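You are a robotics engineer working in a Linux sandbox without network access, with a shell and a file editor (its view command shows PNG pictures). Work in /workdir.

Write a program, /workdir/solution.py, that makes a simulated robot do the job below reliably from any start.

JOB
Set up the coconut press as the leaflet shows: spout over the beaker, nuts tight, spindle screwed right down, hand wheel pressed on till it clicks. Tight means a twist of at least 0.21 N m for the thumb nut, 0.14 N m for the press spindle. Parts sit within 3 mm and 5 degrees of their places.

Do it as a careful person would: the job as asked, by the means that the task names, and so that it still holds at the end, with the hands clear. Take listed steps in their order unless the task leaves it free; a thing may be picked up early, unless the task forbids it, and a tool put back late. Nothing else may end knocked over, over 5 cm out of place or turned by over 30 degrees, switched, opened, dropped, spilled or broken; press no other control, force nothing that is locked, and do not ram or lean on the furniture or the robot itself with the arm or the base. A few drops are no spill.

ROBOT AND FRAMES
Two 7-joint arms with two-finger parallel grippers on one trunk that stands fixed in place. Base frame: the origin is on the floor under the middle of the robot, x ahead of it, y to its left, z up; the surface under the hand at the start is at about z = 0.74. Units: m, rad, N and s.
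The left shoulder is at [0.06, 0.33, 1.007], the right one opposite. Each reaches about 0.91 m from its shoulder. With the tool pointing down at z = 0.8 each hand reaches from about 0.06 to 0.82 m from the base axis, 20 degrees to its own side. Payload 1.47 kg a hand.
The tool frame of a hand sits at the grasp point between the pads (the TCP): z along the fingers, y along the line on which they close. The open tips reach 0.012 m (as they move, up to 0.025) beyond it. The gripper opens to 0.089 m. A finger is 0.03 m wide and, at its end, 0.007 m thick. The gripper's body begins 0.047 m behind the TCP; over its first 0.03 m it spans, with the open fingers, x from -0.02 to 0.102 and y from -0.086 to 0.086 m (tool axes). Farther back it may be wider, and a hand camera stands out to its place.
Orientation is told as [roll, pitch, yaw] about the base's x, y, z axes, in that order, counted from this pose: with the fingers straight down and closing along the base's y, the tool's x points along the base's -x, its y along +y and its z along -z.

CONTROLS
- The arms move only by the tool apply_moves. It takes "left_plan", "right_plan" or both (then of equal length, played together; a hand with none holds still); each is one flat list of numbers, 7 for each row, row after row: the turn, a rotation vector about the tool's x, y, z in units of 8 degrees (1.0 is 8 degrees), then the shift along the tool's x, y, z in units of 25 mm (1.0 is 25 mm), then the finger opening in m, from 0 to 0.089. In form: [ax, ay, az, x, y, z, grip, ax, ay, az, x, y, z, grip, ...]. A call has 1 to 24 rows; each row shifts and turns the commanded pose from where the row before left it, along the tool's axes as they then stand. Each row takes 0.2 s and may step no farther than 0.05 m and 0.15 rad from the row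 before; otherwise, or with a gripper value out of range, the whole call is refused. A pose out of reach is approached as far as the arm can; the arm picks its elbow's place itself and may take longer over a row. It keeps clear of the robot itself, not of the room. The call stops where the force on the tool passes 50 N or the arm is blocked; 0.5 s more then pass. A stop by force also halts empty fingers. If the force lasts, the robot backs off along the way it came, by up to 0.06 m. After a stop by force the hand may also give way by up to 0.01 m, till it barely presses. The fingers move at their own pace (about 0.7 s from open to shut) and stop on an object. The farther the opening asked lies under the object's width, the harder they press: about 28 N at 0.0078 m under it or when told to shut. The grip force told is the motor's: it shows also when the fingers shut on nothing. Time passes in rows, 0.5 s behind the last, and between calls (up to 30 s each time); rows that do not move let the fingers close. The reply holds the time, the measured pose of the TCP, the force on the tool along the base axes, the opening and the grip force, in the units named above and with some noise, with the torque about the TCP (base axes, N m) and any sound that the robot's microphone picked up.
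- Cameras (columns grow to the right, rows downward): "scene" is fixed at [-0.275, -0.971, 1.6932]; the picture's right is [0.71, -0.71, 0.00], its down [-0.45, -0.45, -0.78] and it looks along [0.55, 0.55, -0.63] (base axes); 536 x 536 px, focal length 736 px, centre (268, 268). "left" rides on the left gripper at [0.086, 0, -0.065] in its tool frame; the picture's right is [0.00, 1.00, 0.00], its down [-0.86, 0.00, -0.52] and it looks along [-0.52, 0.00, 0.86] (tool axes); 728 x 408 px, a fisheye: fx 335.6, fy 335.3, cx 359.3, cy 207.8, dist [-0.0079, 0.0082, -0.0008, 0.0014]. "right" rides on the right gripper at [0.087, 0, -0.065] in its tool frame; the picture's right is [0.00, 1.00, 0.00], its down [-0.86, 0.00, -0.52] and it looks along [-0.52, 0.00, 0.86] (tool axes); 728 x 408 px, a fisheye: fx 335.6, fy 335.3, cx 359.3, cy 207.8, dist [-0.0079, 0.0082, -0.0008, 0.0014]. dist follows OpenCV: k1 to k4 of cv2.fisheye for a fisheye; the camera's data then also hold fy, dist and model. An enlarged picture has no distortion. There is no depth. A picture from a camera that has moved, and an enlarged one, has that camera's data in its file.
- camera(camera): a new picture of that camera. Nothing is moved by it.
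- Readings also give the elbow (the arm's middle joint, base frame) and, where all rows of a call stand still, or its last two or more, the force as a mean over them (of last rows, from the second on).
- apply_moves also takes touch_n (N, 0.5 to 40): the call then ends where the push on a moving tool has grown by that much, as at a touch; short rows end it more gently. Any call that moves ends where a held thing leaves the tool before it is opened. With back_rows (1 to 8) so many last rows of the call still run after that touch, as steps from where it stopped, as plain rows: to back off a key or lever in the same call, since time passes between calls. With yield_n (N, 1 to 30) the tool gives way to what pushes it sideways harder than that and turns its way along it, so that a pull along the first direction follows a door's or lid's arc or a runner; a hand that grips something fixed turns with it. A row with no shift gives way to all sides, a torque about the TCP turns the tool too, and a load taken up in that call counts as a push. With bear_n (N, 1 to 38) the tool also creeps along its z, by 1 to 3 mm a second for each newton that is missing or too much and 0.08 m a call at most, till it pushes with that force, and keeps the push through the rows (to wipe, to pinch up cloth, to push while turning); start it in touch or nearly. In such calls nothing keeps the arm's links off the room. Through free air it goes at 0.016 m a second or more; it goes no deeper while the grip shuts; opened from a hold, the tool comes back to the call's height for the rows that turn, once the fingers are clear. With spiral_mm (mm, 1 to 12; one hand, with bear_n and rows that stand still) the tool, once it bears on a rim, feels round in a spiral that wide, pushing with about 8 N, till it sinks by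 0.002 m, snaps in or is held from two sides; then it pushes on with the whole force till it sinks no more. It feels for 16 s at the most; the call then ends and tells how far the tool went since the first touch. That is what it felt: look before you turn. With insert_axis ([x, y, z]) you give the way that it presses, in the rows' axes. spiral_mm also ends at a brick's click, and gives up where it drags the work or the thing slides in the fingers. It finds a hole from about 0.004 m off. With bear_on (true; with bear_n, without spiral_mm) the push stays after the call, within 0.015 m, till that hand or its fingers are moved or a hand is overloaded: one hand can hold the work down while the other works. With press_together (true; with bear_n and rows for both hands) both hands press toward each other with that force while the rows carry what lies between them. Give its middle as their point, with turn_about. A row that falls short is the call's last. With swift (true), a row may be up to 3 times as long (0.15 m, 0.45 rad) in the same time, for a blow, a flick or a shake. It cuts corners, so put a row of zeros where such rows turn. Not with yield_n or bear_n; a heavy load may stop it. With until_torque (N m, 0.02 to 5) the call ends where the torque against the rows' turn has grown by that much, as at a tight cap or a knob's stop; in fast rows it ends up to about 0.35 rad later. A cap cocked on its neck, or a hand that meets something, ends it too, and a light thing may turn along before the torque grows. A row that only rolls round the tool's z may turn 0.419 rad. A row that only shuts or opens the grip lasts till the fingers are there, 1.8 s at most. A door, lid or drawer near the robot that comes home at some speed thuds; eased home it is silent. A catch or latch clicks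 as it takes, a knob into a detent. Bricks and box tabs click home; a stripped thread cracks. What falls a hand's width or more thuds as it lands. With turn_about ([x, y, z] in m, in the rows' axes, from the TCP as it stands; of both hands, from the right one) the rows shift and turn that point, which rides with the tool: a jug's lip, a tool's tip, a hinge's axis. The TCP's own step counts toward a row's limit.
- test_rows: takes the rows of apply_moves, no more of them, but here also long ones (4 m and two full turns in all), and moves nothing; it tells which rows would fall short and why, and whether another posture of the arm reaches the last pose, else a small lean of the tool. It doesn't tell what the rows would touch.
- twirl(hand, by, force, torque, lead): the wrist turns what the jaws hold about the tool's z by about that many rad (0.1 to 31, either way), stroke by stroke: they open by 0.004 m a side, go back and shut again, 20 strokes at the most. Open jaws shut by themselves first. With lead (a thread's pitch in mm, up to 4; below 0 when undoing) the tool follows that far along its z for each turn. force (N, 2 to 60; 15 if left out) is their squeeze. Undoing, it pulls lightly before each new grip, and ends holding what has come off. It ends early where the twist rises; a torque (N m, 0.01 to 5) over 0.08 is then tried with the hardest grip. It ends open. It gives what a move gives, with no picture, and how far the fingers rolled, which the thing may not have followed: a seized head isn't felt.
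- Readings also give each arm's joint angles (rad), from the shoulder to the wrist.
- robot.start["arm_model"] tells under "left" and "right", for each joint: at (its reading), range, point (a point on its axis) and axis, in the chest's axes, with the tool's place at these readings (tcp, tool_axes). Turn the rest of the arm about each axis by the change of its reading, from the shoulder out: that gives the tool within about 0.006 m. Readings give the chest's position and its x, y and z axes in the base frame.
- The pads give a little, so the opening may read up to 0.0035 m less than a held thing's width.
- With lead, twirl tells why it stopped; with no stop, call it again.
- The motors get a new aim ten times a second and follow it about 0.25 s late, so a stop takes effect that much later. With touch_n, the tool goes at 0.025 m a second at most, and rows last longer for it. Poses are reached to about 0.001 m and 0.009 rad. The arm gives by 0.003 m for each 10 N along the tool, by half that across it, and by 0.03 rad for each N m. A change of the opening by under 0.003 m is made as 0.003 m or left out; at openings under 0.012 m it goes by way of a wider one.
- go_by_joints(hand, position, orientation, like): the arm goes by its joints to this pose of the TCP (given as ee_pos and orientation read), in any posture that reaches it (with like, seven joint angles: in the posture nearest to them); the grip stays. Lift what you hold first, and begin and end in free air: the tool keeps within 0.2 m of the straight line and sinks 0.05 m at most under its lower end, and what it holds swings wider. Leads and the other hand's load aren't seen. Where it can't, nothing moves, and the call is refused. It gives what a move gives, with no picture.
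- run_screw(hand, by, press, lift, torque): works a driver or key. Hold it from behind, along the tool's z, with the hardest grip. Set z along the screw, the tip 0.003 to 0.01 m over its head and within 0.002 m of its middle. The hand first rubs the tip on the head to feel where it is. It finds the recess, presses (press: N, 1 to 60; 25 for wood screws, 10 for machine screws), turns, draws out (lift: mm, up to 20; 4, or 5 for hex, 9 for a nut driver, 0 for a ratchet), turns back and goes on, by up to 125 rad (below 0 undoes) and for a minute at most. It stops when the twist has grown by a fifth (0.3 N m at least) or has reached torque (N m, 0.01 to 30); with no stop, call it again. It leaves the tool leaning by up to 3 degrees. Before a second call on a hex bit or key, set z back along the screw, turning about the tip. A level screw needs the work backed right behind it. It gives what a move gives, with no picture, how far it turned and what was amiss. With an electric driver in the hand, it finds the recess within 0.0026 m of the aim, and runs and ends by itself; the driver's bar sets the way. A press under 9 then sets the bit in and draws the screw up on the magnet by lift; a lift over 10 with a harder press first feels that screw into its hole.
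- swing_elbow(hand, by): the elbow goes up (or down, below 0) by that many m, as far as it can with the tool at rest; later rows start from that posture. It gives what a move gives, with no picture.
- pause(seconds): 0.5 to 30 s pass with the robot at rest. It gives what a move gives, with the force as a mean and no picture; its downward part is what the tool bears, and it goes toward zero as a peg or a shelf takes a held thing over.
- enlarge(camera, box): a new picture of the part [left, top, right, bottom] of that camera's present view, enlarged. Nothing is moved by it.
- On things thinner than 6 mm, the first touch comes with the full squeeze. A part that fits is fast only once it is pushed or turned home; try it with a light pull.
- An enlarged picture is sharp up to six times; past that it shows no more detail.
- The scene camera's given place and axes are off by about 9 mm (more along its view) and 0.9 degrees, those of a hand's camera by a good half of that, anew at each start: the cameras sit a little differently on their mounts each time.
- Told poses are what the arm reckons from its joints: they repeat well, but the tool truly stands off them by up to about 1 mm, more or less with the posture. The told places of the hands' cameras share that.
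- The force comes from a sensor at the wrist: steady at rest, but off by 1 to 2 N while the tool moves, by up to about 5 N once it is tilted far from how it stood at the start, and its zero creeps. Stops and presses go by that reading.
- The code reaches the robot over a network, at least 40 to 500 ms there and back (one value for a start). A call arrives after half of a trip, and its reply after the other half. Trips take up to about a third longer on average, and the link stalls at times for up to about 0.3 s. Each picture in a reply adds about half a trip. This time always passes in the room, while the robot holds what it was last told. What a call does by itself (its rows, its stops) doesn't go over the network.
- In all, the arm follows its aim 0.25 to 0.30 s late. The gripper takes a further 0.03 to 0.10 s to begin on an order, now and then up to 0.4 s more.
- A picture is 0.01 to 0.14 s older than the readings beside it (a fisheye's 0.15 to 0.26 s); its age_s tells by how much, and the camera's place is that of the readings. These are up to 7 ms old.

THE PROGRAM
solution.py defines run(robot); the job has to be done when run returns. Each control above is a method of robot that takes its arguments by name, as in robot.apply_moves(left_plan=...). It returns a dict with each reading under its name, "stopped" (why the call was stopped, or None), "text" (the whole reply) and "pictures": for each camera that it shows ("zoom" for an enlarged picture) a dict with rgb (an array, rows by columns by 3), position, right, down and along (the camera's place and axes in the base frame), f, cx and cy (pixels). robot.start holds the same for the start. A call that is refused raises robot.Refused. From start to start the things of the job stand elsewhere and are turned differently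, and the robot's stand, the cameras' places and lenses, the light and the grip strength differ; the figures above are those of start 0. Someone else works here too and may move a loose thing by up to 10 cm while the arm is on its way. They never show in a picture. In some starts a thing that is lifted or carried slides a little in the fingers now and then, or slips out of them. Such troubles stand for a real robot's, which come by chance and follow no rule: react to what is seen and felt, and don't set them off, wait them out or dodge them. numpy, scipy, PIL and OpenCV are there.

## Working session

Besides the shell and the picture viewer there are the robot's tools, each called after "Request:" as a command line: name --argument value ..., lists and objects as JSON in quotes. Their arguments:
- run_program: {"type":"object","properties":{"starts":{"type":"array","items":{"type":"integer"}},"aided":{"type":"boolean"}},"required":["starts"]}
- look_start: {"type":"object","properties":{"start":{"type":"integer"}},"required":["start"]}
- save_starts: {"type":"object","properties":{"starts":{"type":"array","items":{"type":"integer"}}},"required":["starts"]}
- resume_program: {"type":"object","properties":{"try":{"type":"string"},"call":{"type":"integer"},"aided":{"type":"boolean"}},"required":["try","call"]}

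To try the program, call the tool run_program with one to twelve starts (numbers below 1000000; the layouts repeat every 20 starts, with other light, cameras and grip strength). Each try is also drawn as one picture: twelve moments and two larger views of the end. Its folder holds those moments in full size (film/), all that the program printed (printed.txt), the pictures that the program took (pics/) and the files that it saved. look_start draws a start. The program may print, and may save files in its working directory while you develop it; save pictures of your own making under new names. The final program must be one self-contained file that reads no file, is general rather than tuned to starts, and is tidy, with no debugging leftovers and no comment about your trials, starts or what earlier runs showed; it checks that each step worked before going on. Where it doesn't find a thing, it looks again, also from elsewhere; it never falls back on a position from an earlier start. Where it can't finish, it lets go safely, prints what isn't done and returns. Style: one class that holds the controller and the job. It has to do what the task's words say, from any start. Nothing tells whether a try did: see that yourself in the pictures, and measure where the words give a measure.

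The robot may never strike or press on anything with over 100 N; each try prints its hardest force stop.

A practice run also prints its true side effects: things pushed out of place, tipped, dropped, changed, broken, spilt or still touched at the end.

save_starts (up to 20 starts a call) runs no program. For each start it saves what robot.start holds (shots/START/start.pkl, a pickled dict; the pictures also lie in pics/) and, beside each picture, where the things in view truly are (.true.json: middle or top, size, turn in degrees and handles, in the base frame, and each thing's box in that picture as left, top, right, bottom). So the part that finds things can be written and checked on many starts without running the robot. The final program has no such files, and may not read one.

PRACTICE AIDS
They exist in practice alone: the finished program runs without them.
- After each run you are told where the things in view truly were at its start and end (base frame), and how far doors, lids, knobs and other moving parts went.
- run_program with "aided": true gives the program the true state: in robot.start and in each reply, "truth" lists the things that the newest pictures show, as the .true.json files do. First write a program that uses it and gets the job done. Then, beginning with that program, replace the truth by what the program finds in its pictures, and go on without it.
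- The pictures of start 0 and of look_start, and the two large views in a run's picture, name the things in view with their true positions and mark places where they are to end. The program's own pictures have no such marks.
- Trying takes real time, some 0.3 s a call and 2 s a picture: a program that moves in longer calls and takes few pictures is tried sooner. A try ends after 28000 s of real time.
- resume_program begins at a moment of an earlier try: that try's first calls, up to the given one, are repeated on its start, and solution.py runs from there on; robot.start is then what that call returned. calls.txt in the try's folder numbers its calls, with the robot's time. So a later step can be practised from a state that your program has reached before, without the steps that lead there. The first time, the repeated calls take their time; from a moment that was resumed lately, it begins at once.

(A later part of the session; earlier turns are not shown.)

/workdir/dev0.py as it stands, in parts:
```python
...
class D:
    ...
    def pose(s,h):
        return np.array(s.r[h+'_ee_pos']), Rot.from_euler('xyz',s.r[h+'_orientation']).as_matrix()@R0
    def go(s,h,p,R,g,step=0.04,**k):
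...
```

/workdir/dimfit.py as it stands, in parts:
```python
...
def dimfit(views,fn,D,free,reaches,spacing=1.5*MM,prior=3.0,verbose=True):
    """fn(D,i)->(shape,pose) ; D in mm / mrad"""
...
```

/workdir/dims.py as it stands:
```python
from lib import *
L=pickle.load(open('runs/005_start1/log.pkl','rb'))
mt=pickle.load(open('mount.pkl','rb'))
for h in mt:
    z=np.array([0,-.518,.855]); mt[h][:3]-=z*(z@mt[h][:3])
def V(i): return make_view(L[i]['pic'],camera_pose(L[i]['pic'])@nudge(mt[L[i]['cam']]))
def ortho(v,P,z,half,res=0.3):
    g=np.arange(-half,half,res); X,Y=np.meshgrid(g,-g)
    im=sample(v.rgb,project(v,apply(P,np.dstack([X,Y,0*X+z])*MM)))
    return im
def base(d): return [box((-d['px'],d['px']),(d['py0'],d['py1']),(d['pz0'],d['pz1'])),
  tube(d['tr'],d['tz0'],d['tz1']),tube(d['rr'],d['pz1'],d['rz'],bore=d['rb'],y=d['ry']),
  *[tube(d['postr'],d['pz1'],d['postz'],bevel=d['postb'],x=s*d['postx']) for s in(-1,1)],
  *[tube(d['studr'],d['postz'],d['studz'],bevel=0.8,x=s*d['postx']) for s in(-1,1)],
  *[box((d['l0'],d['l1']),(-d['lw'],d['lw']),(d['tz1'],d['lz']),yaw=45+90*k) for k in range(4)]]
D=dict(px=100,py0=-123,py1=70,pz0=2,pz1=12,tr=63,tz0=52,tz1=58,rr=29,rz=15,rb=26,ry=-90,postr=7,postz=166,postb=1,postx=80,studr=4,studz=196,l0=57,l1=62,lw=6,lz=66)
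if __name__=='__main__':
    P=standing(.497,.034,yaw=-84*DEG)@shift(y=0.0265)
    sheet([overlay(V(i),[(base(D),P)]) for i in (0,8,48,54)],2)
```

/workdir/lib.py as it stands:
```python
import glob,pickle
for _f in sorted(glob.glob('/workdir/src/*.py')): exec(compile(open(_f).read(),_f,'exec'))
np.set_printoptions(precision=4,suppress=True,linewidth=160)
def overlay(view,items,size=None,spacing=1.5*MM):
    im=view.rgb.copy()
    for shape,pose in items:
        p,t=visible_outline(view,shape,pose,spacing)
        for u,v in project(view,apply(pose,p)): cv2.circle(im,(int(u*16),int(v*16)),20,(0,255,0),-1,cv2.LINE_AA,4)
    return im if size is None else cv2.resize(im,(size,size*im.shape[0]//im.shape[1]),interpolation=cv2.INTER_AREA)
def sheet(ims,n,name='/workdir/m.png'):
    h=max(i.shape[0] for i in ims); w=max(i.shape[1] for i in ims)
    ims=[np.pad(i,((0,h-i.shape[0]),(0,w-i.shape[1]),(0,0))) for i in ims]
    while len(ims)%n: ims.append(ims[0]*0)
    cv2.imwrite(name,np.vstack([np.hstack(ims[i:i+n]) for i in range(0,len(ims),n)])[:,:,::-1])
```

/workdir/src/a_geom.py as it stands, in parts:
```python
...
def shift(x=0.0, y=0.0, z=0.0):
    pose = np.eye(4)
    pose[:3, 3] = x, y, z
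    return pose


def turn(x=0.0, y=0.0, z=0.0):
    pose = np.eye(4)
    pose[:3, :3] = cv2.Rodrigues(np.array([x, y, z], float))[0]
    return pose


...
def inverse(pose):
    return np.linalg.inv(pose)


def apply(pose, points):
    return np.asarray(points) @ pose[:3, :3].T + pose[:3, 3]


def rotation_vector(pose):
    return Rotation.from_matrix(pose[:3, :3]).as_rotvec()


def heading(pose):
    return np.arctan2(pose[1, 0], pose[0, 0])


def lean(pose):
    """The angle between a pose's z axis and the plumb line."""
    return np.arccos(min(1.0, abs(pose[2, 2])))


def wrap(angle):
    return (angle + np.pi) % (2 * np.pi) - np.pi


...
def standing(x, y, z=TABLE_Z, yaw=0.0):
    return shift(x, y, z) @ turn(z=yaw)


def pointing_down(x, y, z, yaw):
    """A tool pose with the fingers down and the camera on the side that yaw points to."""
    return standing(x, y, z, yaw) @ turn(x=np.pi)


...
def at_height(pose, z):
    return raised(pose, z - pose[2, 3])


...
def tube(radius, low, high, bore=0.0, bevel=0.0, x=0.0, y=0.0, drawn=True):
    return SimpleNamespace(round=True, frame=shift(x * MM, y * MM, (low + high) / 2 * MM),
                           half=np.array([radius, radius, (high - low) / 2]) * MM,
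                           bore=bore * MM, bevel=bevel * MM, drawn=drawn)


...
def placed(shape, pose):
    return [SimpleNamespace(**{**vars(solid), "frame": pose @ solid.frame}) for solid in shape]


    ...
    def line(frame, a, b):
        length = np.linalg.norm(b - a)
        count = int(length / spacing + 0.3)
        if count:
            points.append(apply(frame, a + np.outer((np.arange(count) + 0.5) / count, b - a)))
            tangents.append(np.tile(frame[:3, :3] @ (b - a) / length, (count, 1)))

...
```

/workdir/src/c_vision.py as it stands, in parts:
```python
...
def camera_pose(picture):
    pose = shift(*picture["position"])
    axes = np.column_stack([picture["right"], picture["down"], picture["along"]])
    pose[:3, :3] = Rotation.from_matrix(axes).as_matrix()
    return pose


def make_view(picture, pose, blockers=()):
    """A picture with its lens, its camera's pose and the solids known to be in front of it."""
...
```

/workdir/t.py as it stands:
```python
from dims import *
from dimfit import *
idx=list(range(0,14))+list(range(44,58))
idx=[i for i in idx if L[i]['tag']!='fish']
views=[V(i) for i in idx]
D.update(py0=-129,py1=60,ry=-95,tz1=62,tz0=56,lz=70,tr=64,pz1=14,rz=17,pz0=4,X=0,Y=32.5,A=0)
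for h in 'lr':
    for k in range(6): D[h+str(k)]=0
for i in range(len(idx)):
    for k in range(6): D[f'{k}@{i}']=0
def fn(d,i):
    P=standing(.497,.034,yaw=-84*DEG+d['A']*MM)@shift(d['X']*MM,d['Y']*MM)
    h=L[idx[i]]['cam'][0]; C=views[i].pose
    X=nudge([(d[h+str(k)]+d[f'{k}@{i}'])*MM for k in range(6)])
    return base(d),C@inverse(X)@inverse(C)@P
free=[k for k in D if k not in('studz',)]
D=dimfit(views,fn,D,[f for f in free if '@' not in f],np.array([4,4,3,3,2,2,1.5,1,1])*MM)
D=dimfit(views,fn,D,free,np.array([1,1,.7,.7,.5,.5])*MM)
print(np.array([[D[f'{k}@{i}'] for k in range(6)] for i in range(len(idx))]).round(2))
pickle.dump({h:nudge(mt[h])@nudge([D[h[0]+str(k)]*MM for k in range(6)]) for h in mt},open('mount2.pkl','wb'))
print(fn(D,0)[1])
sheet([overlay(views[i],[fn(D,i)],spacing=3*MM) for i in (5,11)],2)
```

View /workdir/m.png

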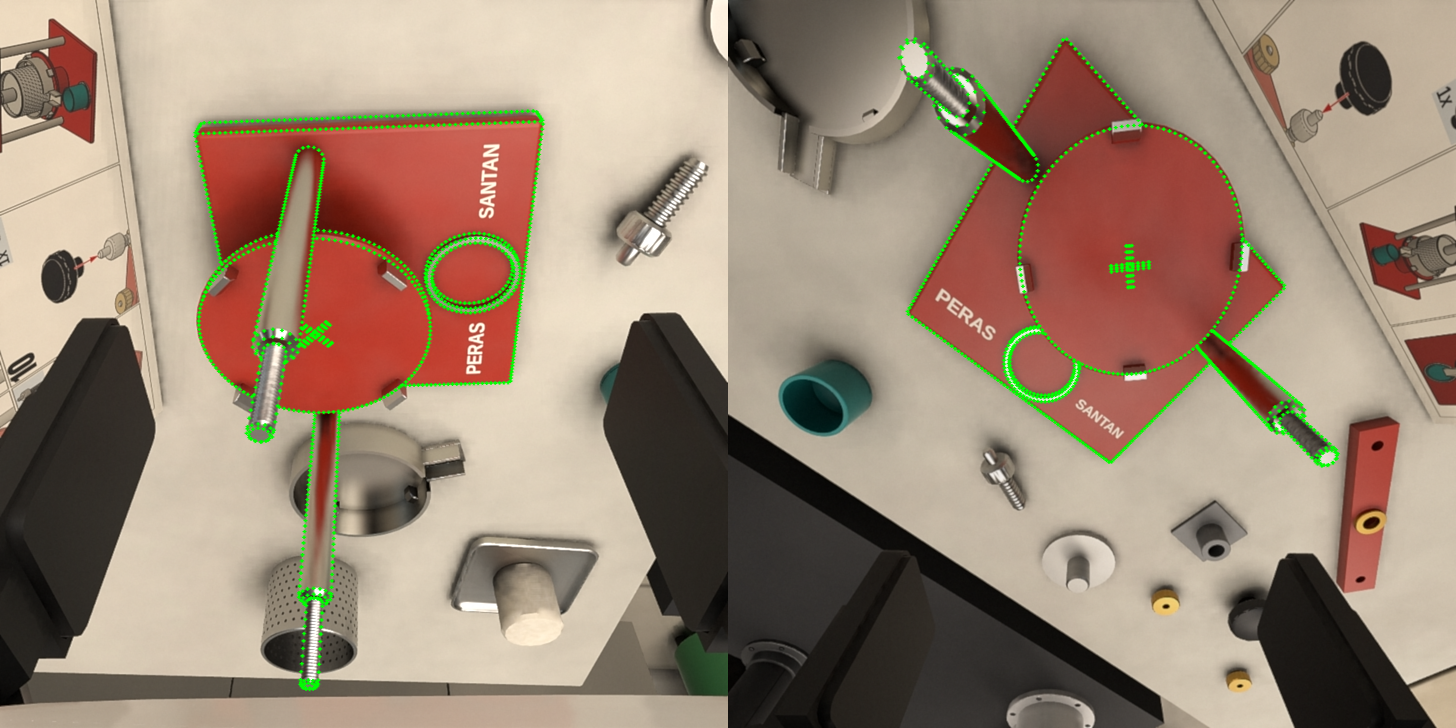

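```bash
cd /workdir; sed -i "s/d\['l0'\],d\['l1'\]/d['li'],d['lo']/; s/l0=57,l1=62/li=57,lo=62/" dims.py
sed -i "s/^D.update.*/D.update(px=99,py0=-127,py1=61,ry=-94,tz1=66,tz0=58,lz=74,tr=63.3,pz1=14,rz=19,rb=25.5,pz0=0,X=0.5,Y=31.3,A=0,postx=82,postz=162,postr=8,postb=1.7,lw=7)/; s/\[4,4,3,3,2,2,1.5,1,1\]/[3,2,1.5,1,1]/" t.py; python3 t.py | sed -n 4p
cat > t2.py <<'E'
from dims import *
from dimfit import *
M2=pickle.load(open('mount2.pkl','rb'))
def V(i): return make_view(L[i]['pic'],camera_pose(L[i]['pic'])@M2[L[i]['cam']])
parts={
'holder':(18,(.425,-.21,-90),dict(w=28,h=5,r=13.5,b=8,H=30),lambda d:[box((-d['w'],d['w']),(-d['w'],d['w']),(0,d['h'])),tube(d['r'],d['h'],d['H'],bore=d['b'])]),
'wheel':(22,(.394,-.33,0),dict(r=27.6,z0=16,H=32,bv=2,hr=12),lambda d:[tube(d['r'],d['z0'],d['H'],bevel=d['bv']),tube(d['hr'],0,d['z0'])]),
'nut':(26,(.307,-.437,0),dict(r=14.7,z0=0,H=16,bv=1,b=4),lambda d:[tube(d['r'],d['z0'],d['H'],bevel=d['bv'],bore=d['b'])]),
'bar':(30,(.548,-.291,60),dict(l=100,w=16,h=16,r=13,b=7.5,H=21,hx=82,hr=5),lambda d:[box((-d['l'],d['l']),(-d['w'],d['w']),(0,d['h'])),tube(d['r'],d['h'],d['H'],bore=d['b']),*[tube(d['hr'],0,d['h'],x=s*d['hx']) for s in(-1,1)]]),
'plate':(34,(.302,-.145,0),dict(r=39,h=6,br=11,H=38,bv=1.7),lambda d:[tube(d['r'],0,d['h']),tube(d['br'],d['h']-3,d['H'],bevel=d['bv'])]),
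'beaker':(58,(.295,.129,0),dict(r=24.5,b=21,H=41,bv=.6),lambda d:[tube(d['r'],0,d['H'],bore=d['b'],bevel=d['bv'])]),
'pan':(62,(.477+.015*np.sin(70*DEG),.237+.015*np.cos(70*DEG),-70),dict(r=56,b=53,H=26,f=3,sl=86,so=11,si=9,sh=14,li=44,lo=51,lw=4,lh=12),lambda d:[tube(d['r'],0,d['H'],bore=d['b']),tube(d['b'],0,d['f']),*[box((s*d['si'],s*d['so']),(-d['sl'],-54),(0,d['sh'])) for s in(-1,1)],box((-d['si'],d['si']),(-d['sl'],-54),(0,d['f'])),*[box((d['li'],d['lo']),(-d['lw'],d['lw']),(d['f'],d['lh']),yaw=45+90*k) for k in range(4)]]),
'basket':(66,(.525,.417,0),dict(r=43,b=40,H=62,bv=.6),lambda d:[tube(d['r'],0,d['H'],bore=d['b'],bevel=d['bv'])]),
'cake':(70,(.326,.392,0),dict(r=27,z0=4,H=52,bv=3),lambda d:[tube(d['r'],d['z0'],d['H'],bevel=d['bv'])]),
}
if __name__=='__main__':
  ims=[]
  for n,(i0,(x,y,a),D,f) in parts.items():
    if n=='nut': x,y=[t['centre'] for t in L[0]['truth'] if t['name']=='thumb nut'][0][:2]; x,y=.332,-.252
    views=[V(i) for i in range(i0,i0+4)]
    D.update(X=0,Y=0,A=0)
    for i in range(4):
        for k in range(3): D[f'{k}@{i}']=0
    def fn(d,i): return f(d),shift(*[d[f'{k}@{i}']*MM for k in range(3)])@standing(x+d['X']*MM,y+d['Y']*MM,yaw=a*DEG+d['A']*0.01)
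    print(n)
    D=dimfit(views,fn,D,['X','Y','A'],np.array([2,1.5])*MM,spacing=MM,verbose=False)
    D=dimfit(views,fn,D,list(D),np.array([2,1.5,1,1,.7,.7,.5,.5,.4])*MM,spacing=MM)
    ims+=[overlay(views[i],[fn(D,i)],400,spacing=2.5*MM) for i in (1,2)]
  sheet(ims,5)
E
python3 t2.py
```

```text
{'px': 98.96, 'py0': -126.71, 'py1': 60.87, 'pz0': -1.22, 'pz1': 14.05, 'tr': 63.27, 'tz0': 58.48, 'tz1': 66.0, 'rr': 28.72, 'rz': 19.26, 'rb': 25.17, 'ry': -93.94, 'postr': 7.8, 'postz': 161.98, 'postb': 1.76, 'postx': 82.02, 'studr': 3.84, 'studz': 196.0, 'li': 56.69, 'lo': 63.51, 'lw': 6.79, 'lz': 72.53, 'X': 0.52, 'Y': 31.3, 'A': -0.66, 'l0': 0.38, 'l1': -1.58, 'l2': 2.37, 'l3': -0.98, 'l4': -1.43, 'l5': -1.33, 'r0': 0.35, 'r1': 0.98, 'r2': -2.35, 'r3': -0.77, 'r4': -0.85, 'r5': -0.8}
holder
[0.53 0.47 0.26 0.36]
{'w': 27.88, 'h': 4.94, 'r': 13.4, 'b': 8.09, 'H': 30.37, 'X': -0.17, 'Y': -0.09, 'A': -0.06}
wheel
[1.06 1.04 0.74 0.91]
{'r': 27.9, 'z0': 17.17, 'H': 30.28, 'bv': 1.03, 'hr': 11.11, 'X': -0.21, 'Y': -0.45, 'A': 0.0}
nutTraceback (most recent call last):
  File "/workdir/t2.py", line 26, in <module>
    D=dimfit(views,fn,D,['X','Y','A'],np.array([2,1.5])*MM,spacing=MM,verbose=False)
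  File "/workdir/dimfit.py", line 15, in dimfit
    o=np.full(len(p),np.nan); o[k]=edge_offsets(v,px[k],n[k],w); k=np.isfinite(o)
                                   ~~~~~~~~~~~~^^^^^^^^^^^^^^^^
  File "/workdir/src/c_vision.py", line 114, in edge_offsets
    gx, gy = sample(edges.gx, probes), sample(edges.gy, probes)
             ~~~~~~^^^^^^^^^^^^^^^^^^
  File "/workdir/src/c_vision.py", line 39, in sample
    grid = np.asarray(pixels, np.float32).reshape(len(pixels), -1, 2)
ValueError: cannot reshape array of size 0 into shape (0,newaxis,2)
```

View /workdir/m.png

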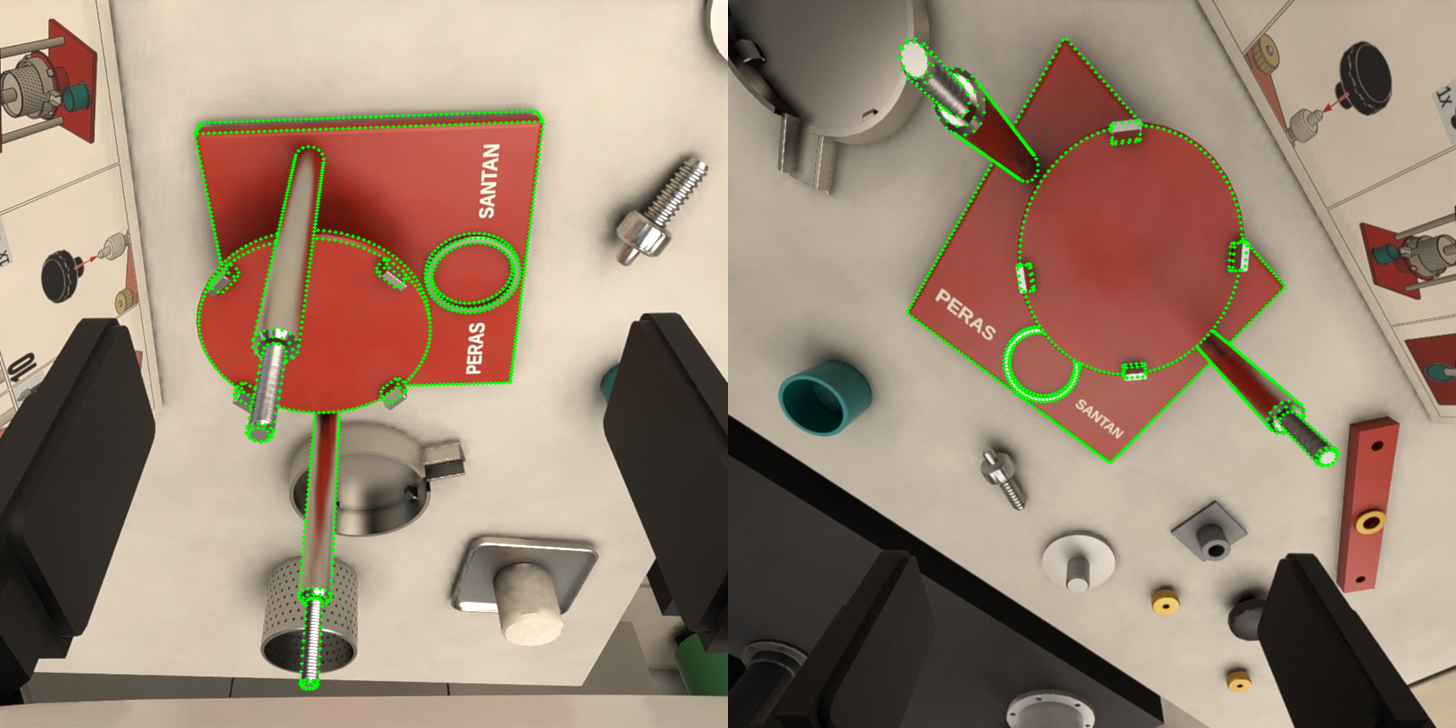

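```bash
cd /workdir; sed -i "/if n=='nut'/d" t2.py; python3 t2.py | tail -21
```

```text
nut
[0.13 0.25 0.33 0.48]
{'r': 14.43, 'z0': 0.86, 'H': 16.2, 'bv': -0.01, 'b': 4.29, 'X': -0.39, 'Y': 0.74, 'A': 0.0}
bar
[0.34 0.42 0.19 0.17]
{'l': 99.83, 'w': 15.72, 'h': 15.83, 'r': 13.47, 'b': 7.65, 'H': 21.12, 'hx': 82.03, 'hr': 4.89, 'X': -0.5, 'Y': -0.23, 'A': -0.78}
plate
[0.26 0.33 0.31 0.37]
{'r': 38.79, 'h': 6.83, 'br': 11.95, 'H': 37.81, 'bv': 1.95, 'X': -0.25, 'Y': 0.17, 'A': 0.0}
beaker
[0.97 0.94 0.48 0.62]
{'r': 24.6, 'b': 21.69, 'H': 41.26, 'bv': 0.07, 'X': 0.42, 'Y': -0.66, 'A': 0.0}
pan
[0.23 0.29 0.38 0.36]
{'r': 56.03, 'b': 52.66, 'H': 26.02, 'f': 4.24, 'sl': 83.87, 'so': 11.78, 'si': 9.3, 'sh': 15.84, 'li': 43.89, 'lo': 52.67, 'lw': 3.88, 'lh': 9.86, 'X': -0.06, 'Y': 0.11, 'A': 0.12}
basket
[0.16 0.24 0.35 0.31]
{'r': 42.46, 'b': 39.88, 'H': 61.86, 'bv': -0.0, 'X': 0.42, 'Y': 0.02, 'A': 0.0}
cake
[1.19 1.06 0.88 1.02]
{'r': 27.51, 'z0': 4.8, 'H': 52.21, 'bv': 2.61, 'X': 0.94, 'Y': 0.38, 'A': 0.0}
```

View /workdir/m.png

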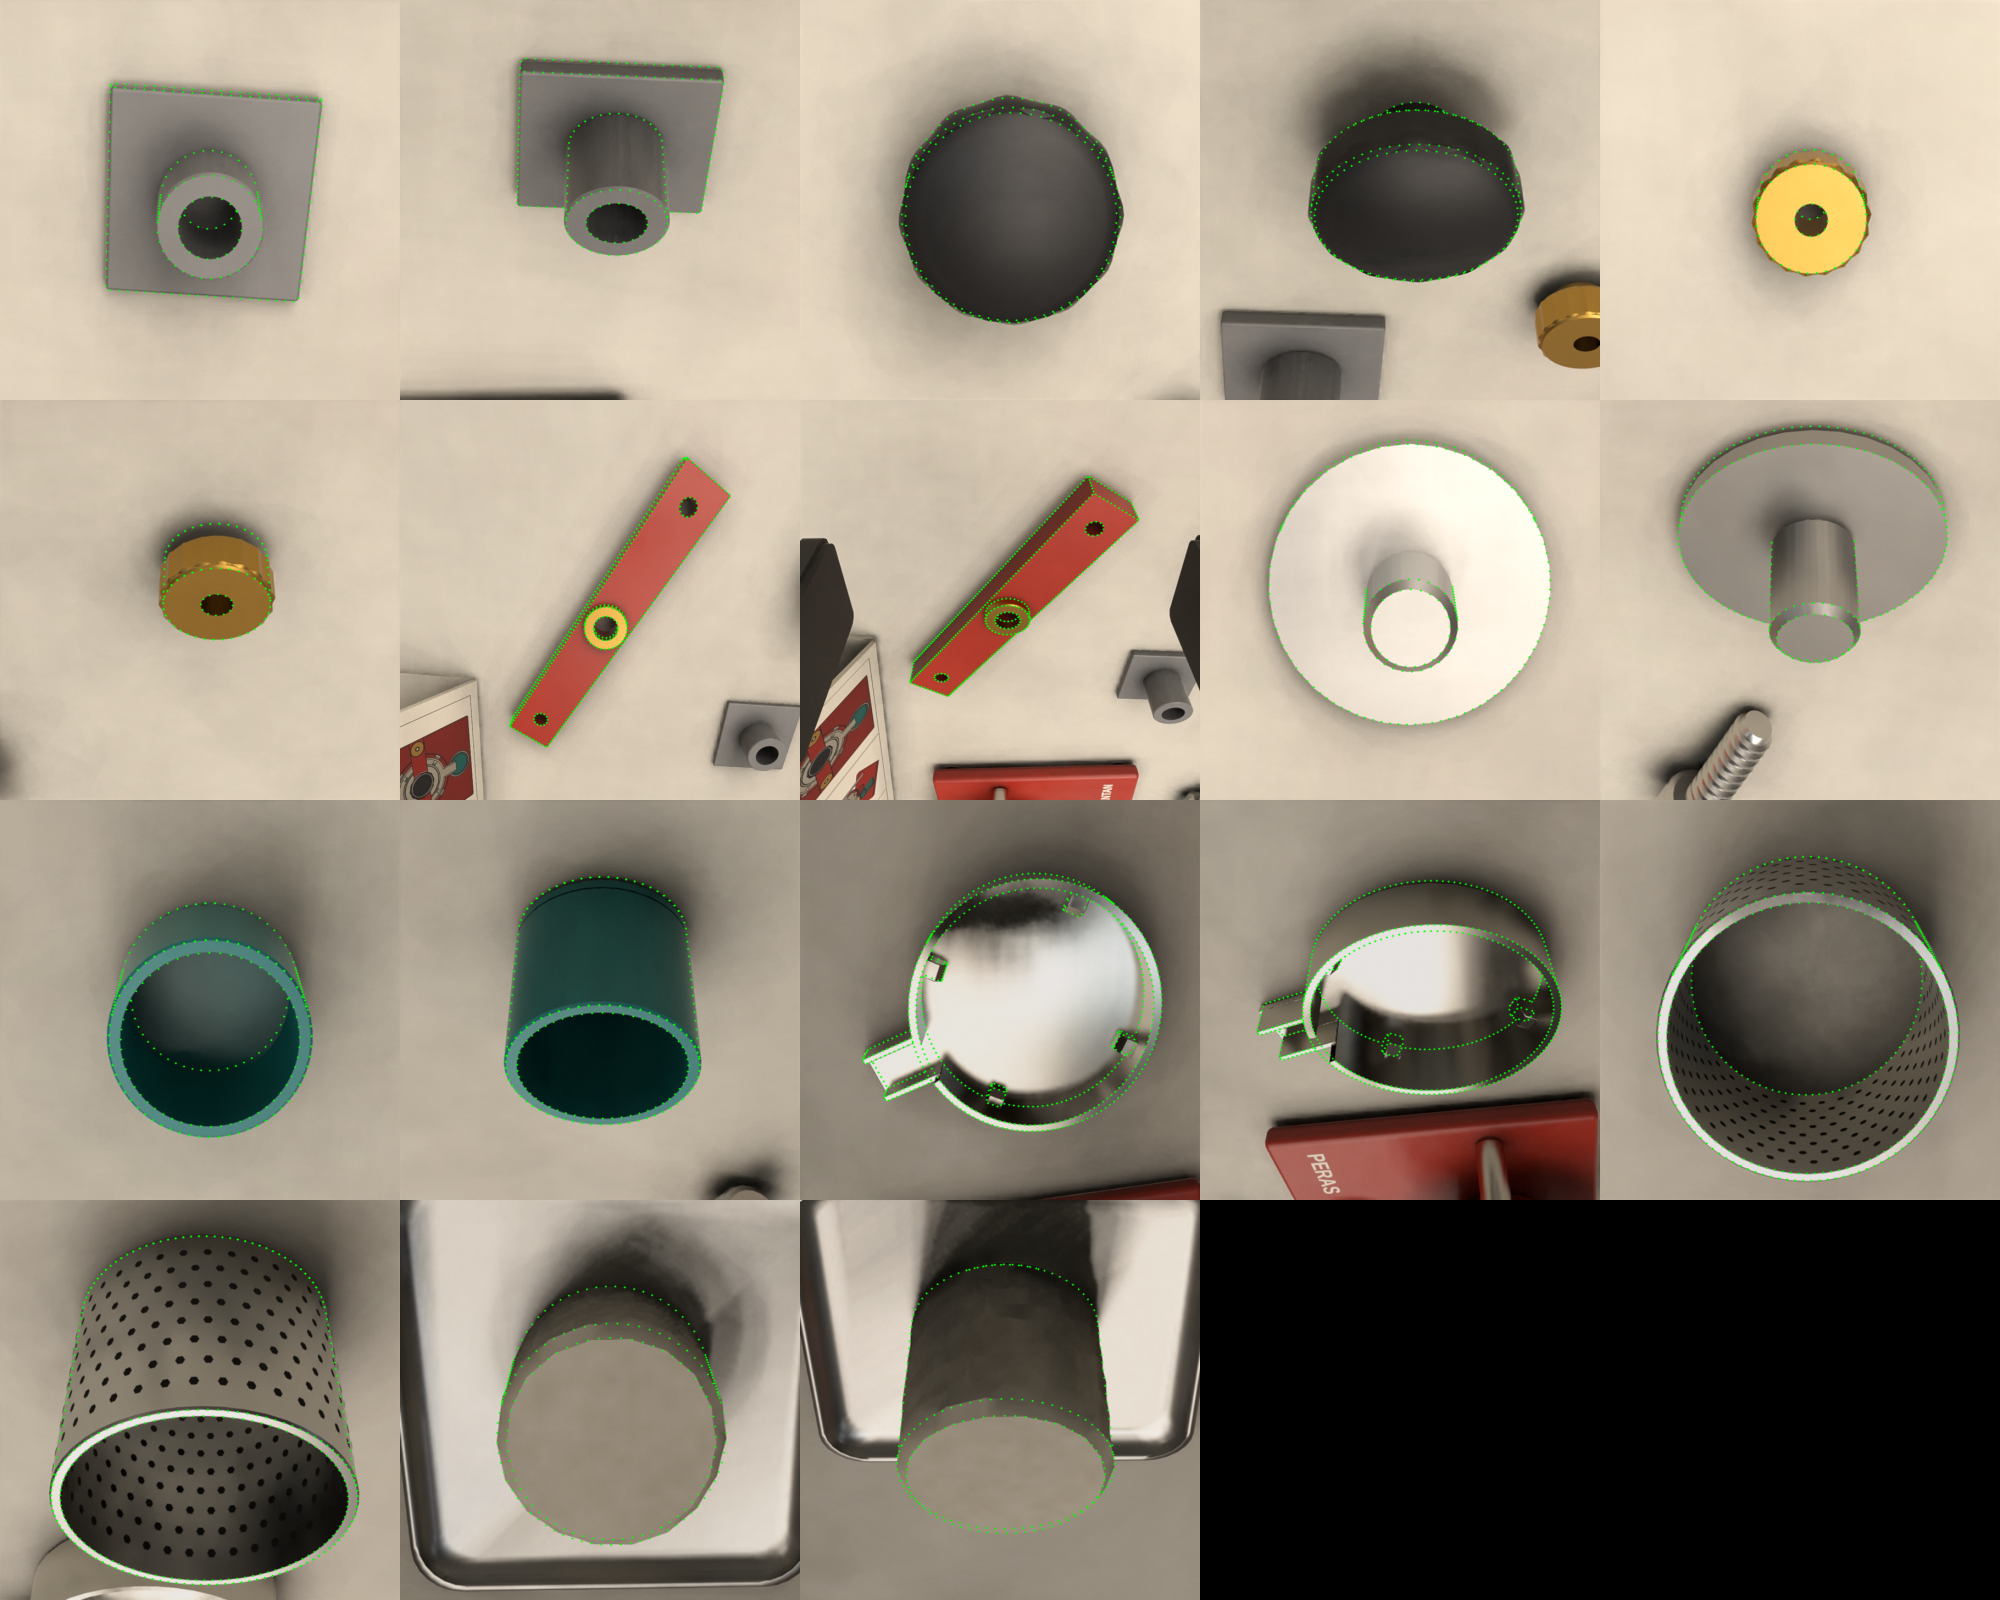

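```bash
cd /workdir; cat > t3.py <<'E'
from t2 import *
def grid(im,half,res):
    im=im.copy()
    for k in range(-half,half+1,10):
        p=int((k+half)/res); cv2.line(im,(p,0),(p,im.shape[0]),(0,160,0),1); cv2.line(im,(0,p),(im.shape[1],p),(0,160,0),1); cv2.putText(im,str(k),(p+2,12),0,.4,(0,0,255),1)
    return im
P=standing(.33,-.021,.752,(-116-180)*DEG)@turn(y=-9*DEG)
ims=[grid(ortho(V(i),P,0,40,0.11),40,0.11)[0:550] for i in (14,15)]
R0=np.diag([-1.,1,-1,1])
def tool(i):
    s=L[i]['state'];h=L[i]['cam'];T=shift(*s[h+'_ee_pos']);T[:3,:3]=Rotation.from_euler('xyz',s[h+'_orientation']).as_matrix();return T@R0
for i in (38,40,41,43):
    g=L[i]['state']['right_finger_gap']*500
    tip=12+np.sqrt(55**2-(g-7)**2)-np.sqrt(55**2-37.4**2); print(g,tip)
    sh=[box((-15,15),(s*g,s*(g+7)),(tip-40,tip)) for s in(-1,1)]
    ims.append(overlay(V(i),[(sh,tool(i))],spacing=MM)[178:])
print(inverse(tool(38))@V(38).pose, inverse(tool(74))@V(74).pose,inverse(tool(38))@camera_pose(L[38]['pic']),sep='\n')
sheet(ims,2)
E
python3 t3.py
```

```text
44.4 12.0
25.0 23.644479725133735
15.0 26.08840532603977
0.0 26.226060672332018
[[-0.0093 -0.8576 -0.5143  0.084 ]
 [ 1.     -0.0093 -0.0026 -0.0019]
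 [-0.0026 -0.5143  0.8576 -0.0675]
 [ 0.      0.      0.      1.    ]]
[[ 0.0039 -0.8627 -0.5057  0.0827]
 [ 1.      0.0072 -0.0046 -0.0017]
 [ 0.0076 -0.5057  0.8627 -0.062 ]
 [ 0.      0.      0.      1.    ]]
[[-0.0009 -0.8561 -0.5168  0.0855]
 [ 1.     -0.0003 -0.0013  0.0001]
 [ 0.001  -0.5168  0.8561 -0.065 ]
 [ 0.      0.      0.      1.    ]]
```

View /workdir/m.png

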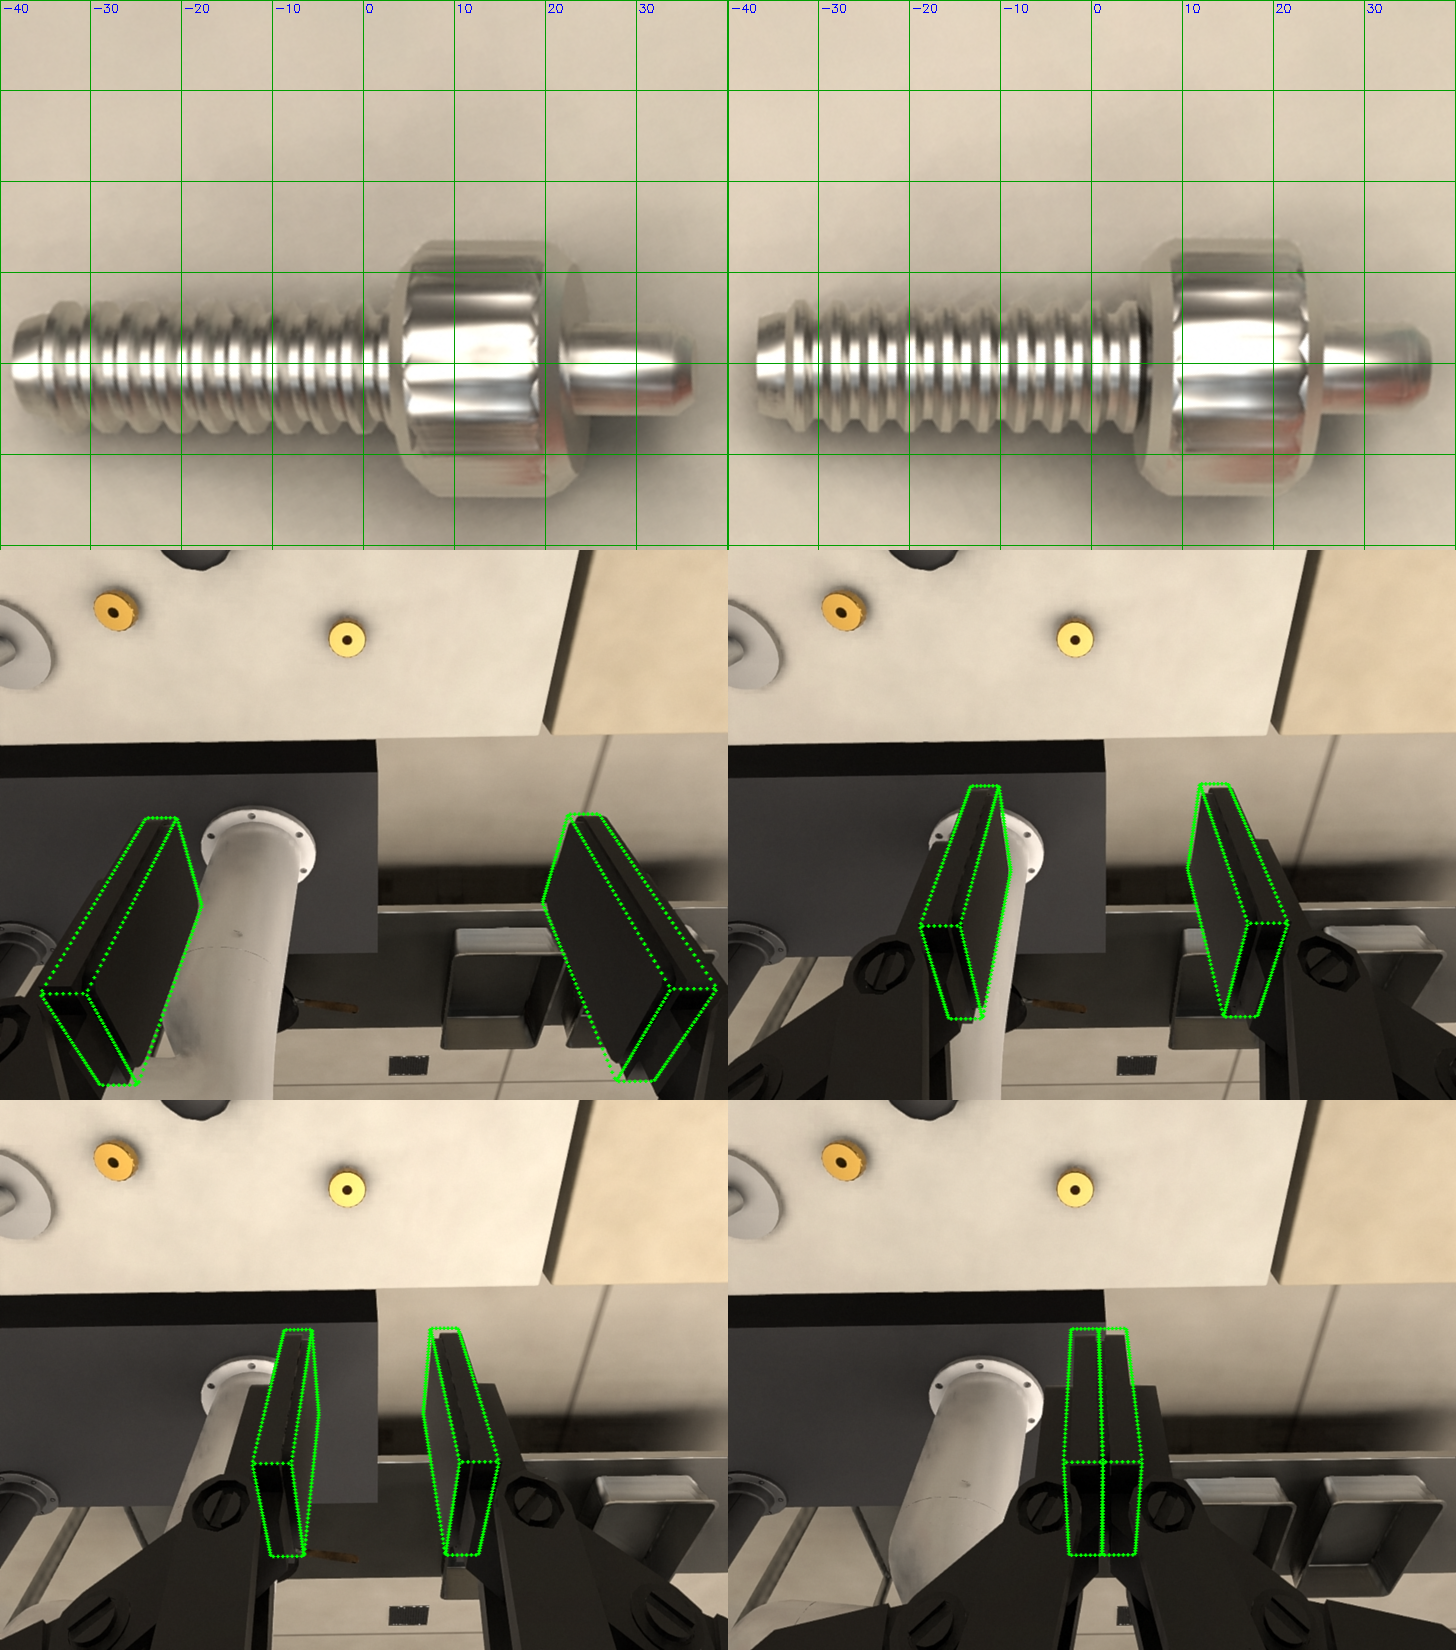

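```bash
cd /workdir; cat > src/b_shapes.py <<'E'

# ------------------------------------------------------------------------ the press's parts
# The base's frame lies on the table under the press's axis: x runs through the posts and the
# beaker's ring is on -y. Every other part has its frame in the middle of its underside.

POST_X, RING_Y = 82, -94
FOOT = [box((-99, 99), (-126.7, 61), (0, 14))]
RING = [tube(28.7, 14, 19.2, bore=25.4, y=RING_Y)]
PLATFORM = [tube(63.3, 58.5, 66), tube(24, 14, 58.5, drawn=False),
            *[box((57, 63.3), (-7, 7), (66, 73), yaw) for yaw in (45, 135, 225, 315)]]
POSTS = [tube(7.8, 12, 162, bevel=1.7, x=x) for x in (-POST_X, POST_X)]
STUDS = [tube(3.85, 161, 196, bevel=0.8, x=x) for x in (-POST_X, POST_X)]
BUSH = [tube(13.5, 16, 21, bore=7.65)]
SHAPES = {
    "base": PLATFORM + FOOT + RING + POSTS + STUDS,
    "leaflet": placed([box((0, 3), (-210, 210), (0, 306))], turn(y=30 * DEG)),
    "beaker": [tube(24.6, 0, 41.2, bore=21.7), tube(21.7, 0, 3, drawn=False)],
    "pan": [tube(56, 0, 26, bore=52.7), tube(52.7, 0, 4, drawn=False),
            box((-11.8, -9.3), (-84, -55), (0, 16)), box((9.3, 11.8), (-84, -55), (0, 16)),
            box((-9.3, 9.3), (-84, -55), (0, 4), drawn=False),
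            *[box((44, 53), (-4, 4), (4, 14), yaw, drawn=False) for yaw in (45, 135, 225, 315)]],
    "basket": [tube(42.6, 0, 62, bore=39.9)],
    "dish": [box((-60, 60), (-60, 60), (0, 10))],
    "cake": [tube(27.4, 0, 48, bevel=2.6)],
    "plate": [tube(38.8, 1.5, 7), tube(12, 4, 38, bevel=2)],
    "bar": BUSH + [box((-100, 100), (-15.8, 15.8), (0, 16)),
                   *[tube(4.9, 0, 16, x=x) for x in (-POST_X, POST_X)]],
    "nut": [tube(14.4, 4, 16, bore=4.3), tube(9, 0, 4, bore=4.3, drawn=False)],
    "holder": [tube(13.4, 5, 30.2, bore=8.1), box((-28, 28), (-28, 28), (0, 5))],
    "spindle": [tube(13.5, 42, 60, bevel=1.5), tube(4.8, 59, 73, bevel=1),
                tube(5.5, 0, 43, bevel=1), *[tube(7, z, z + 1.2) for z in np.arange(3.9, 41, 4)]],
    "wheel": [tube(27.7, 17.5, 30), tube(11, 0, 17.5)],
}


def tip_reach(gap):
    """How far the finger tips stand beyond the tool point; their linkage swings on an arc."""
    return np.sqrt(0.055 ** 2 - (gap / 2 - 0.009) ** 2) - 0.030


def hand_shape(gap):
    """The fingers, their linkage, the gripper's body and its camera, in the tool frame."""
    pad, tip = gap / 2 / MM, tip_reach(gap) / MM
    shape = []
    for side in (-1, 1):
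        for width, thick, start, end in ((15, 7, 0, 20), (15, 13, 20, 38), (15, 24, 38, 50),
                                         (16, 42, 50, 95)):
            shape.append(box((-width, width), (side * pad, side * (pad + thick)),
                             (tip - end, tip - start)))
    return shape + [box((-20, 20), (-45, 45), (-77, -47)), box((-38, 38), (-55, 55), (-150, -77)),
                    box((68, 118), (-18, 18), (-105, -55)), box((38, 105), (-9, 9), (-150, -95))]

E
cat > src/d_arm.py <<'E'

# -------------------------------------------------------------------------------- the arms

HANDS = {"left": 1, "right": -1}
OPEN = 0.089
TRAVEL_Z = 1.03
ELBOW_UP = np.array([0, 0, 0, 1.6, 0, 1.3, 0])


def forward(arm, joints):
    """The tool pose and each joint's point and axis."""
    pose, points, axes = shift(*arm.chest), [], []
    for point, axis, angle in zip(arm.points, arm.axes, joints - arm.joints):
        points.append(apply(pose, point))
        axes.append(pose[:3, :3] @ axis)
        link = turn(*axis * angle)
        link[:3, 3] = point - link[:3, :3] @ point
        pose = pose @ link
    return pose @ arm.tool, np.array(points), np.array(axes)


def bearing(arm, point):
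    return np.arctan2(point[1] - arm.shoulder[1], point[0] - arm.shoulder[0])


def split_pose(arm, pose):
    """A tool pose as position, tilt from plumb and roll against the arm's own direction."""
    axis = np.cross([0, 0, -1], pose[:3, 2])
    tilt = axis * lean(pose) / (np.linalg.norm(axis) + 1e-12)
    roll = wrap(heading(turn(*-tilt) @ pose) - bearing(arm, pose[:3, 3]))
    return np.array([*pose[:3, 3], *tilt[:2], roll])


def join_pose(arm, x, y, z, tilt_x, tilt_y, roll):
    upright = pointing_down(0, 0, 0, roll + bearing(arm, (x, y)))
    return shift(x, y, z) @ turn(tilt_x, tilt_y) @ upright


def solve_arm(arm, pose):
    """Elbow-up joint angles and joint points for a tool pose; None where it is out of reach."""
    joints = ELBOW_UP.copy()
    joints[0] = -arm.side * bearing(arm, pose[:3, 3])
    joints[6] = arm.side * split_pose(arm, pose)[5]
    for _ in range(25):
        tool, points, axes = forward(arm, joints)
        error = np.r_[pose[:3, 3] - tool[:3, 3], rotation_vector(pose @ inverse(tool))]
        if np.linalg.norm(error) < 0.5 * MM:
            return joints, points
        jacobian = np.c_[np.cross(axes, tool[:3, 3] - points), axes].T * [1, 1, 0, 1, 1, 1, 1]
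        step = jacobian.T @ np.linalg.solve(jacobian @ jacobian.T + 1e-5 * np.eye(6), error)
        joints = joints + step / max(1, np.abs(step).max() / 0.5)
    return None


def joint_room(arm, joints):
    """How far a posture is from the joints' ends, a straight elbow and a straight wrist."""
    ends = np.minimum(joints - arm.limits[:, 0], arm.limits[:, 1] - joints)
    return min(ends[:6].min() - 0.1, ends[6] - 0.4, joints[3] - 0.7, joints[5] - 0.4)


def level_reach(arm, z):
    """How far from its shoulder a hand that points down gets with ease at a height."""
    return 0.076 + np.sqrt(0.636 ** 2 - (z + 0.247 - arm.shoulder[2]) ** 2)


def within_reach(arm, pose, spare=0.0):
    """The pose, drawn toward the shoulder as far as is needed to reach it."""
    away = pose[:2, 3] - arm.shoulder[:2]
    excess = max(0, np.linalg.norm(away) + spare - level_reach(arm, pose[2, 3]))
    return shift(*-away / np.linalg.norm(away) * excess) @ pose


def straight_path(arm, start, end, step):
    """Poses from start to end, one a row, rolling the way that the wrist's range allows."""
    a, b = split_pose(arm, start), split_pose(arm, end)
    swing = np.linalg.norm((b - a)[3:5]) + abs(
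        b[5] - a[5] + wrap(bearing(arm, b) - bearing(arm, a)))
    count = int(np.ceil(max(1, np.linalg.norm((b - a)[:3]) / step, swing / 0.13)))
    while True:
        path = [join_pose(arm, *values) for values in np.linspace(a, b, count + 1)]
        if all(np.linalg.norm(rotation_vector(inverse(p) @ q)) < 0.14
               for p, q in zip(path, path[1:])):
            return path[1:]
        count += 1

E
cat > src/e_motion.py <<'E'

class CoconutPress:
    """The controller and the job."""

    def __init__(self, robot):
        self.robot = robot
        self.state = robot.start
        self.arms = {hand: self.describe_arm(hand) for hand in HANDS}
        self.poses = {}
        self.fitted = []

    def describe_arm(self, hand):
        model = self.state["arm_model"][hand]
        chest = np.array(self.state["chest position"])
        tool = shift(*model["tcp"])
        tool[:3, :3] = np.transpose(model["tool_axes"])
        picture = self.state["pictures"][hand]
        return SimpleNamespace(
            side=HANDS[hand], chest=chest, shoulder=chest + model["point"][0], tool=tool,
            points=np.array(model["point"]), axes=np.array(model["axis"]),
            joints=np.array(model["at"]), limits=np.array(model["range"]),
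            lens=picture, mount=inverse(self.tool(hand)) @ camera_pose(picture),
            correction=np.eye(4), grip=OPEN, load=None, hold=None)

    # ------------------------------------------------------------------------- moving

    def tool(self, hand):
        pose = shift(*self.state[f"{hand}_ee_pos"])
        pose[:3, :3] = Rotation.from_euler("xyz", self.state[f"{hand}_orientation"]).as_matrix()
        return pose @ turn(y=np.pi)

    def gap(self, hand):
        return self.state[f"{hand}_finger_gap"]

    def follow(self, hand, path, **options):
        """Moves through the poses of a path; tells whether it got to the end unstopped."""
        rows = []
        for before, after in zip([self.tool(hand), *path], path):
            step = inverse(before) @ after
            rows.append([*rotation_vector(step) / (8 * DEG), *step[:3, 3] / 0.025,
                         self.arms[hand].grip])
        for first in range(0, len(rows), 24):
            plan = np.ravel(rows[first:first + 24]).tolist()
            self.state = self.robot.apply_moves(**{f"{hand}_plan": plan}, **options)
            if self.state["stopped"]:
                return False
        return True

    def move(self, hand, *waypoints, step=0.04, **options):
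        path = []
        for start, end in zip([self.tool(hand), *waypoints], waypoints):
            path += straight_path(self.arms[hand], start, end, step)
        return self.follow(hand, path, **options)

    def set_grip(self, hand, opening):
        self.arms[hand].grip = opening
        self.follow(hand, [self.tool(hand)])

    def rest_pose(self, hand):
        arm = self.arms[hand]
        return join_pose(arm, 0.36, 0.52 * arm.side, 1.07, 0, 0, 0)

    def get_ready(self, hand):
        """Brings an arm to its own side, with the elbow up and the wrist in mid range."""
        rest = self.rest_pose(hand)
        self.follow(hand, [at_height(self.tool(hand), z)
                           for z in np.linspace(self.tool(hand)[2, 3], rest[2, 3], 6)])
        angles = Rotation.from_matrix((rest @ turn(y=np.pi))[:3, :3]).as_euler("xyz")
        self.state = self.robot.go_by_joints(
            hand=hand, position=rest[:3, 3].tolist(), orientation=angles.tolist(),
            like=solve_arm(self.arms[hand], rest)[0].tolist())

E
cat > dev_collect.py <<'E'
import pickle,time
def run(robot):
    j=CoconutPress(robot); log=[]; t0=time.time()
    f=open('log.txt','w')
    for h in HANDS: j.get_ready(h); print(j.state[h+'_joint angles'],j.state['stopped'],file=f)
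    truth={}
    def pic(h,tag,box=None):
        j.state=robot.pause(seconds=0.5)
        r=robot.camera(camera=h) if box is None else robot.enlarge(camera=h,box=box)
        log.append(dict(tag=tag,cam=h,pic=r['pictures'][h if box is None else 'zoom'],tool=j.tool(h)))
        for t in r['truth']: truth[(t['name'],tuple(t['centre']))]=t
    for t in robot.start['truth']: truth[(t['name'],tuple(t['centre']))]=t
    base=[np.array(t['centre']) for t in robot.start['truth'] if 'base' in t['name']][0]
    for h,s in HANDS.items():
        arm=j.arms[h]
        for y in (0.54,0.33,0.12):
            P=pointing_down(0.5,s*y,1.06,s*np.pi/2)
            j.move(h,P); e0=(j.tool(h)-P)[:3,3]*1000
            pic(h,'survey'); e1=(j.tool(h)-P)[:3,3]*1000
            print(np.round(e0,2),np.round(e1,2),j.state[h+'_joint angles'],np.round(solve_arm(arm,P)[0],2),file=f)
        for roll in (150,80,-80,-150):
            yaw=bearing(arm,base)+roll*DEG*s
            P=within_reach(arm,pointing_down(base[0],base[1],1.03,yaw)@shift(x=0.05),0.02)
            j.move(h,P); e0=(j.tool(h)-P)[:3,3]*1000
            j.move(h,P); e1=(j.tool(h)-P)[:3,3]*1000
            pic(h,'calib',[160,0,568,408]); e2=(j.tool(h)-P)[:3,3]*1000
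            print(np.round(e0,2),np.round(e1,2),np.round(e2,2),j.state['stopped'],j.state[h+'_joint angles'],file=f)
        j.move(h,j.rest_pose(h))
    pickle.dump(dict(log=log,truth=list(truth.values()),start=robot.start),open('log.pkl','wb'))
    print(time.time()-t0)
E
cat src/*.py dev_collect.py > solution.py
```

```text
(no output)
```

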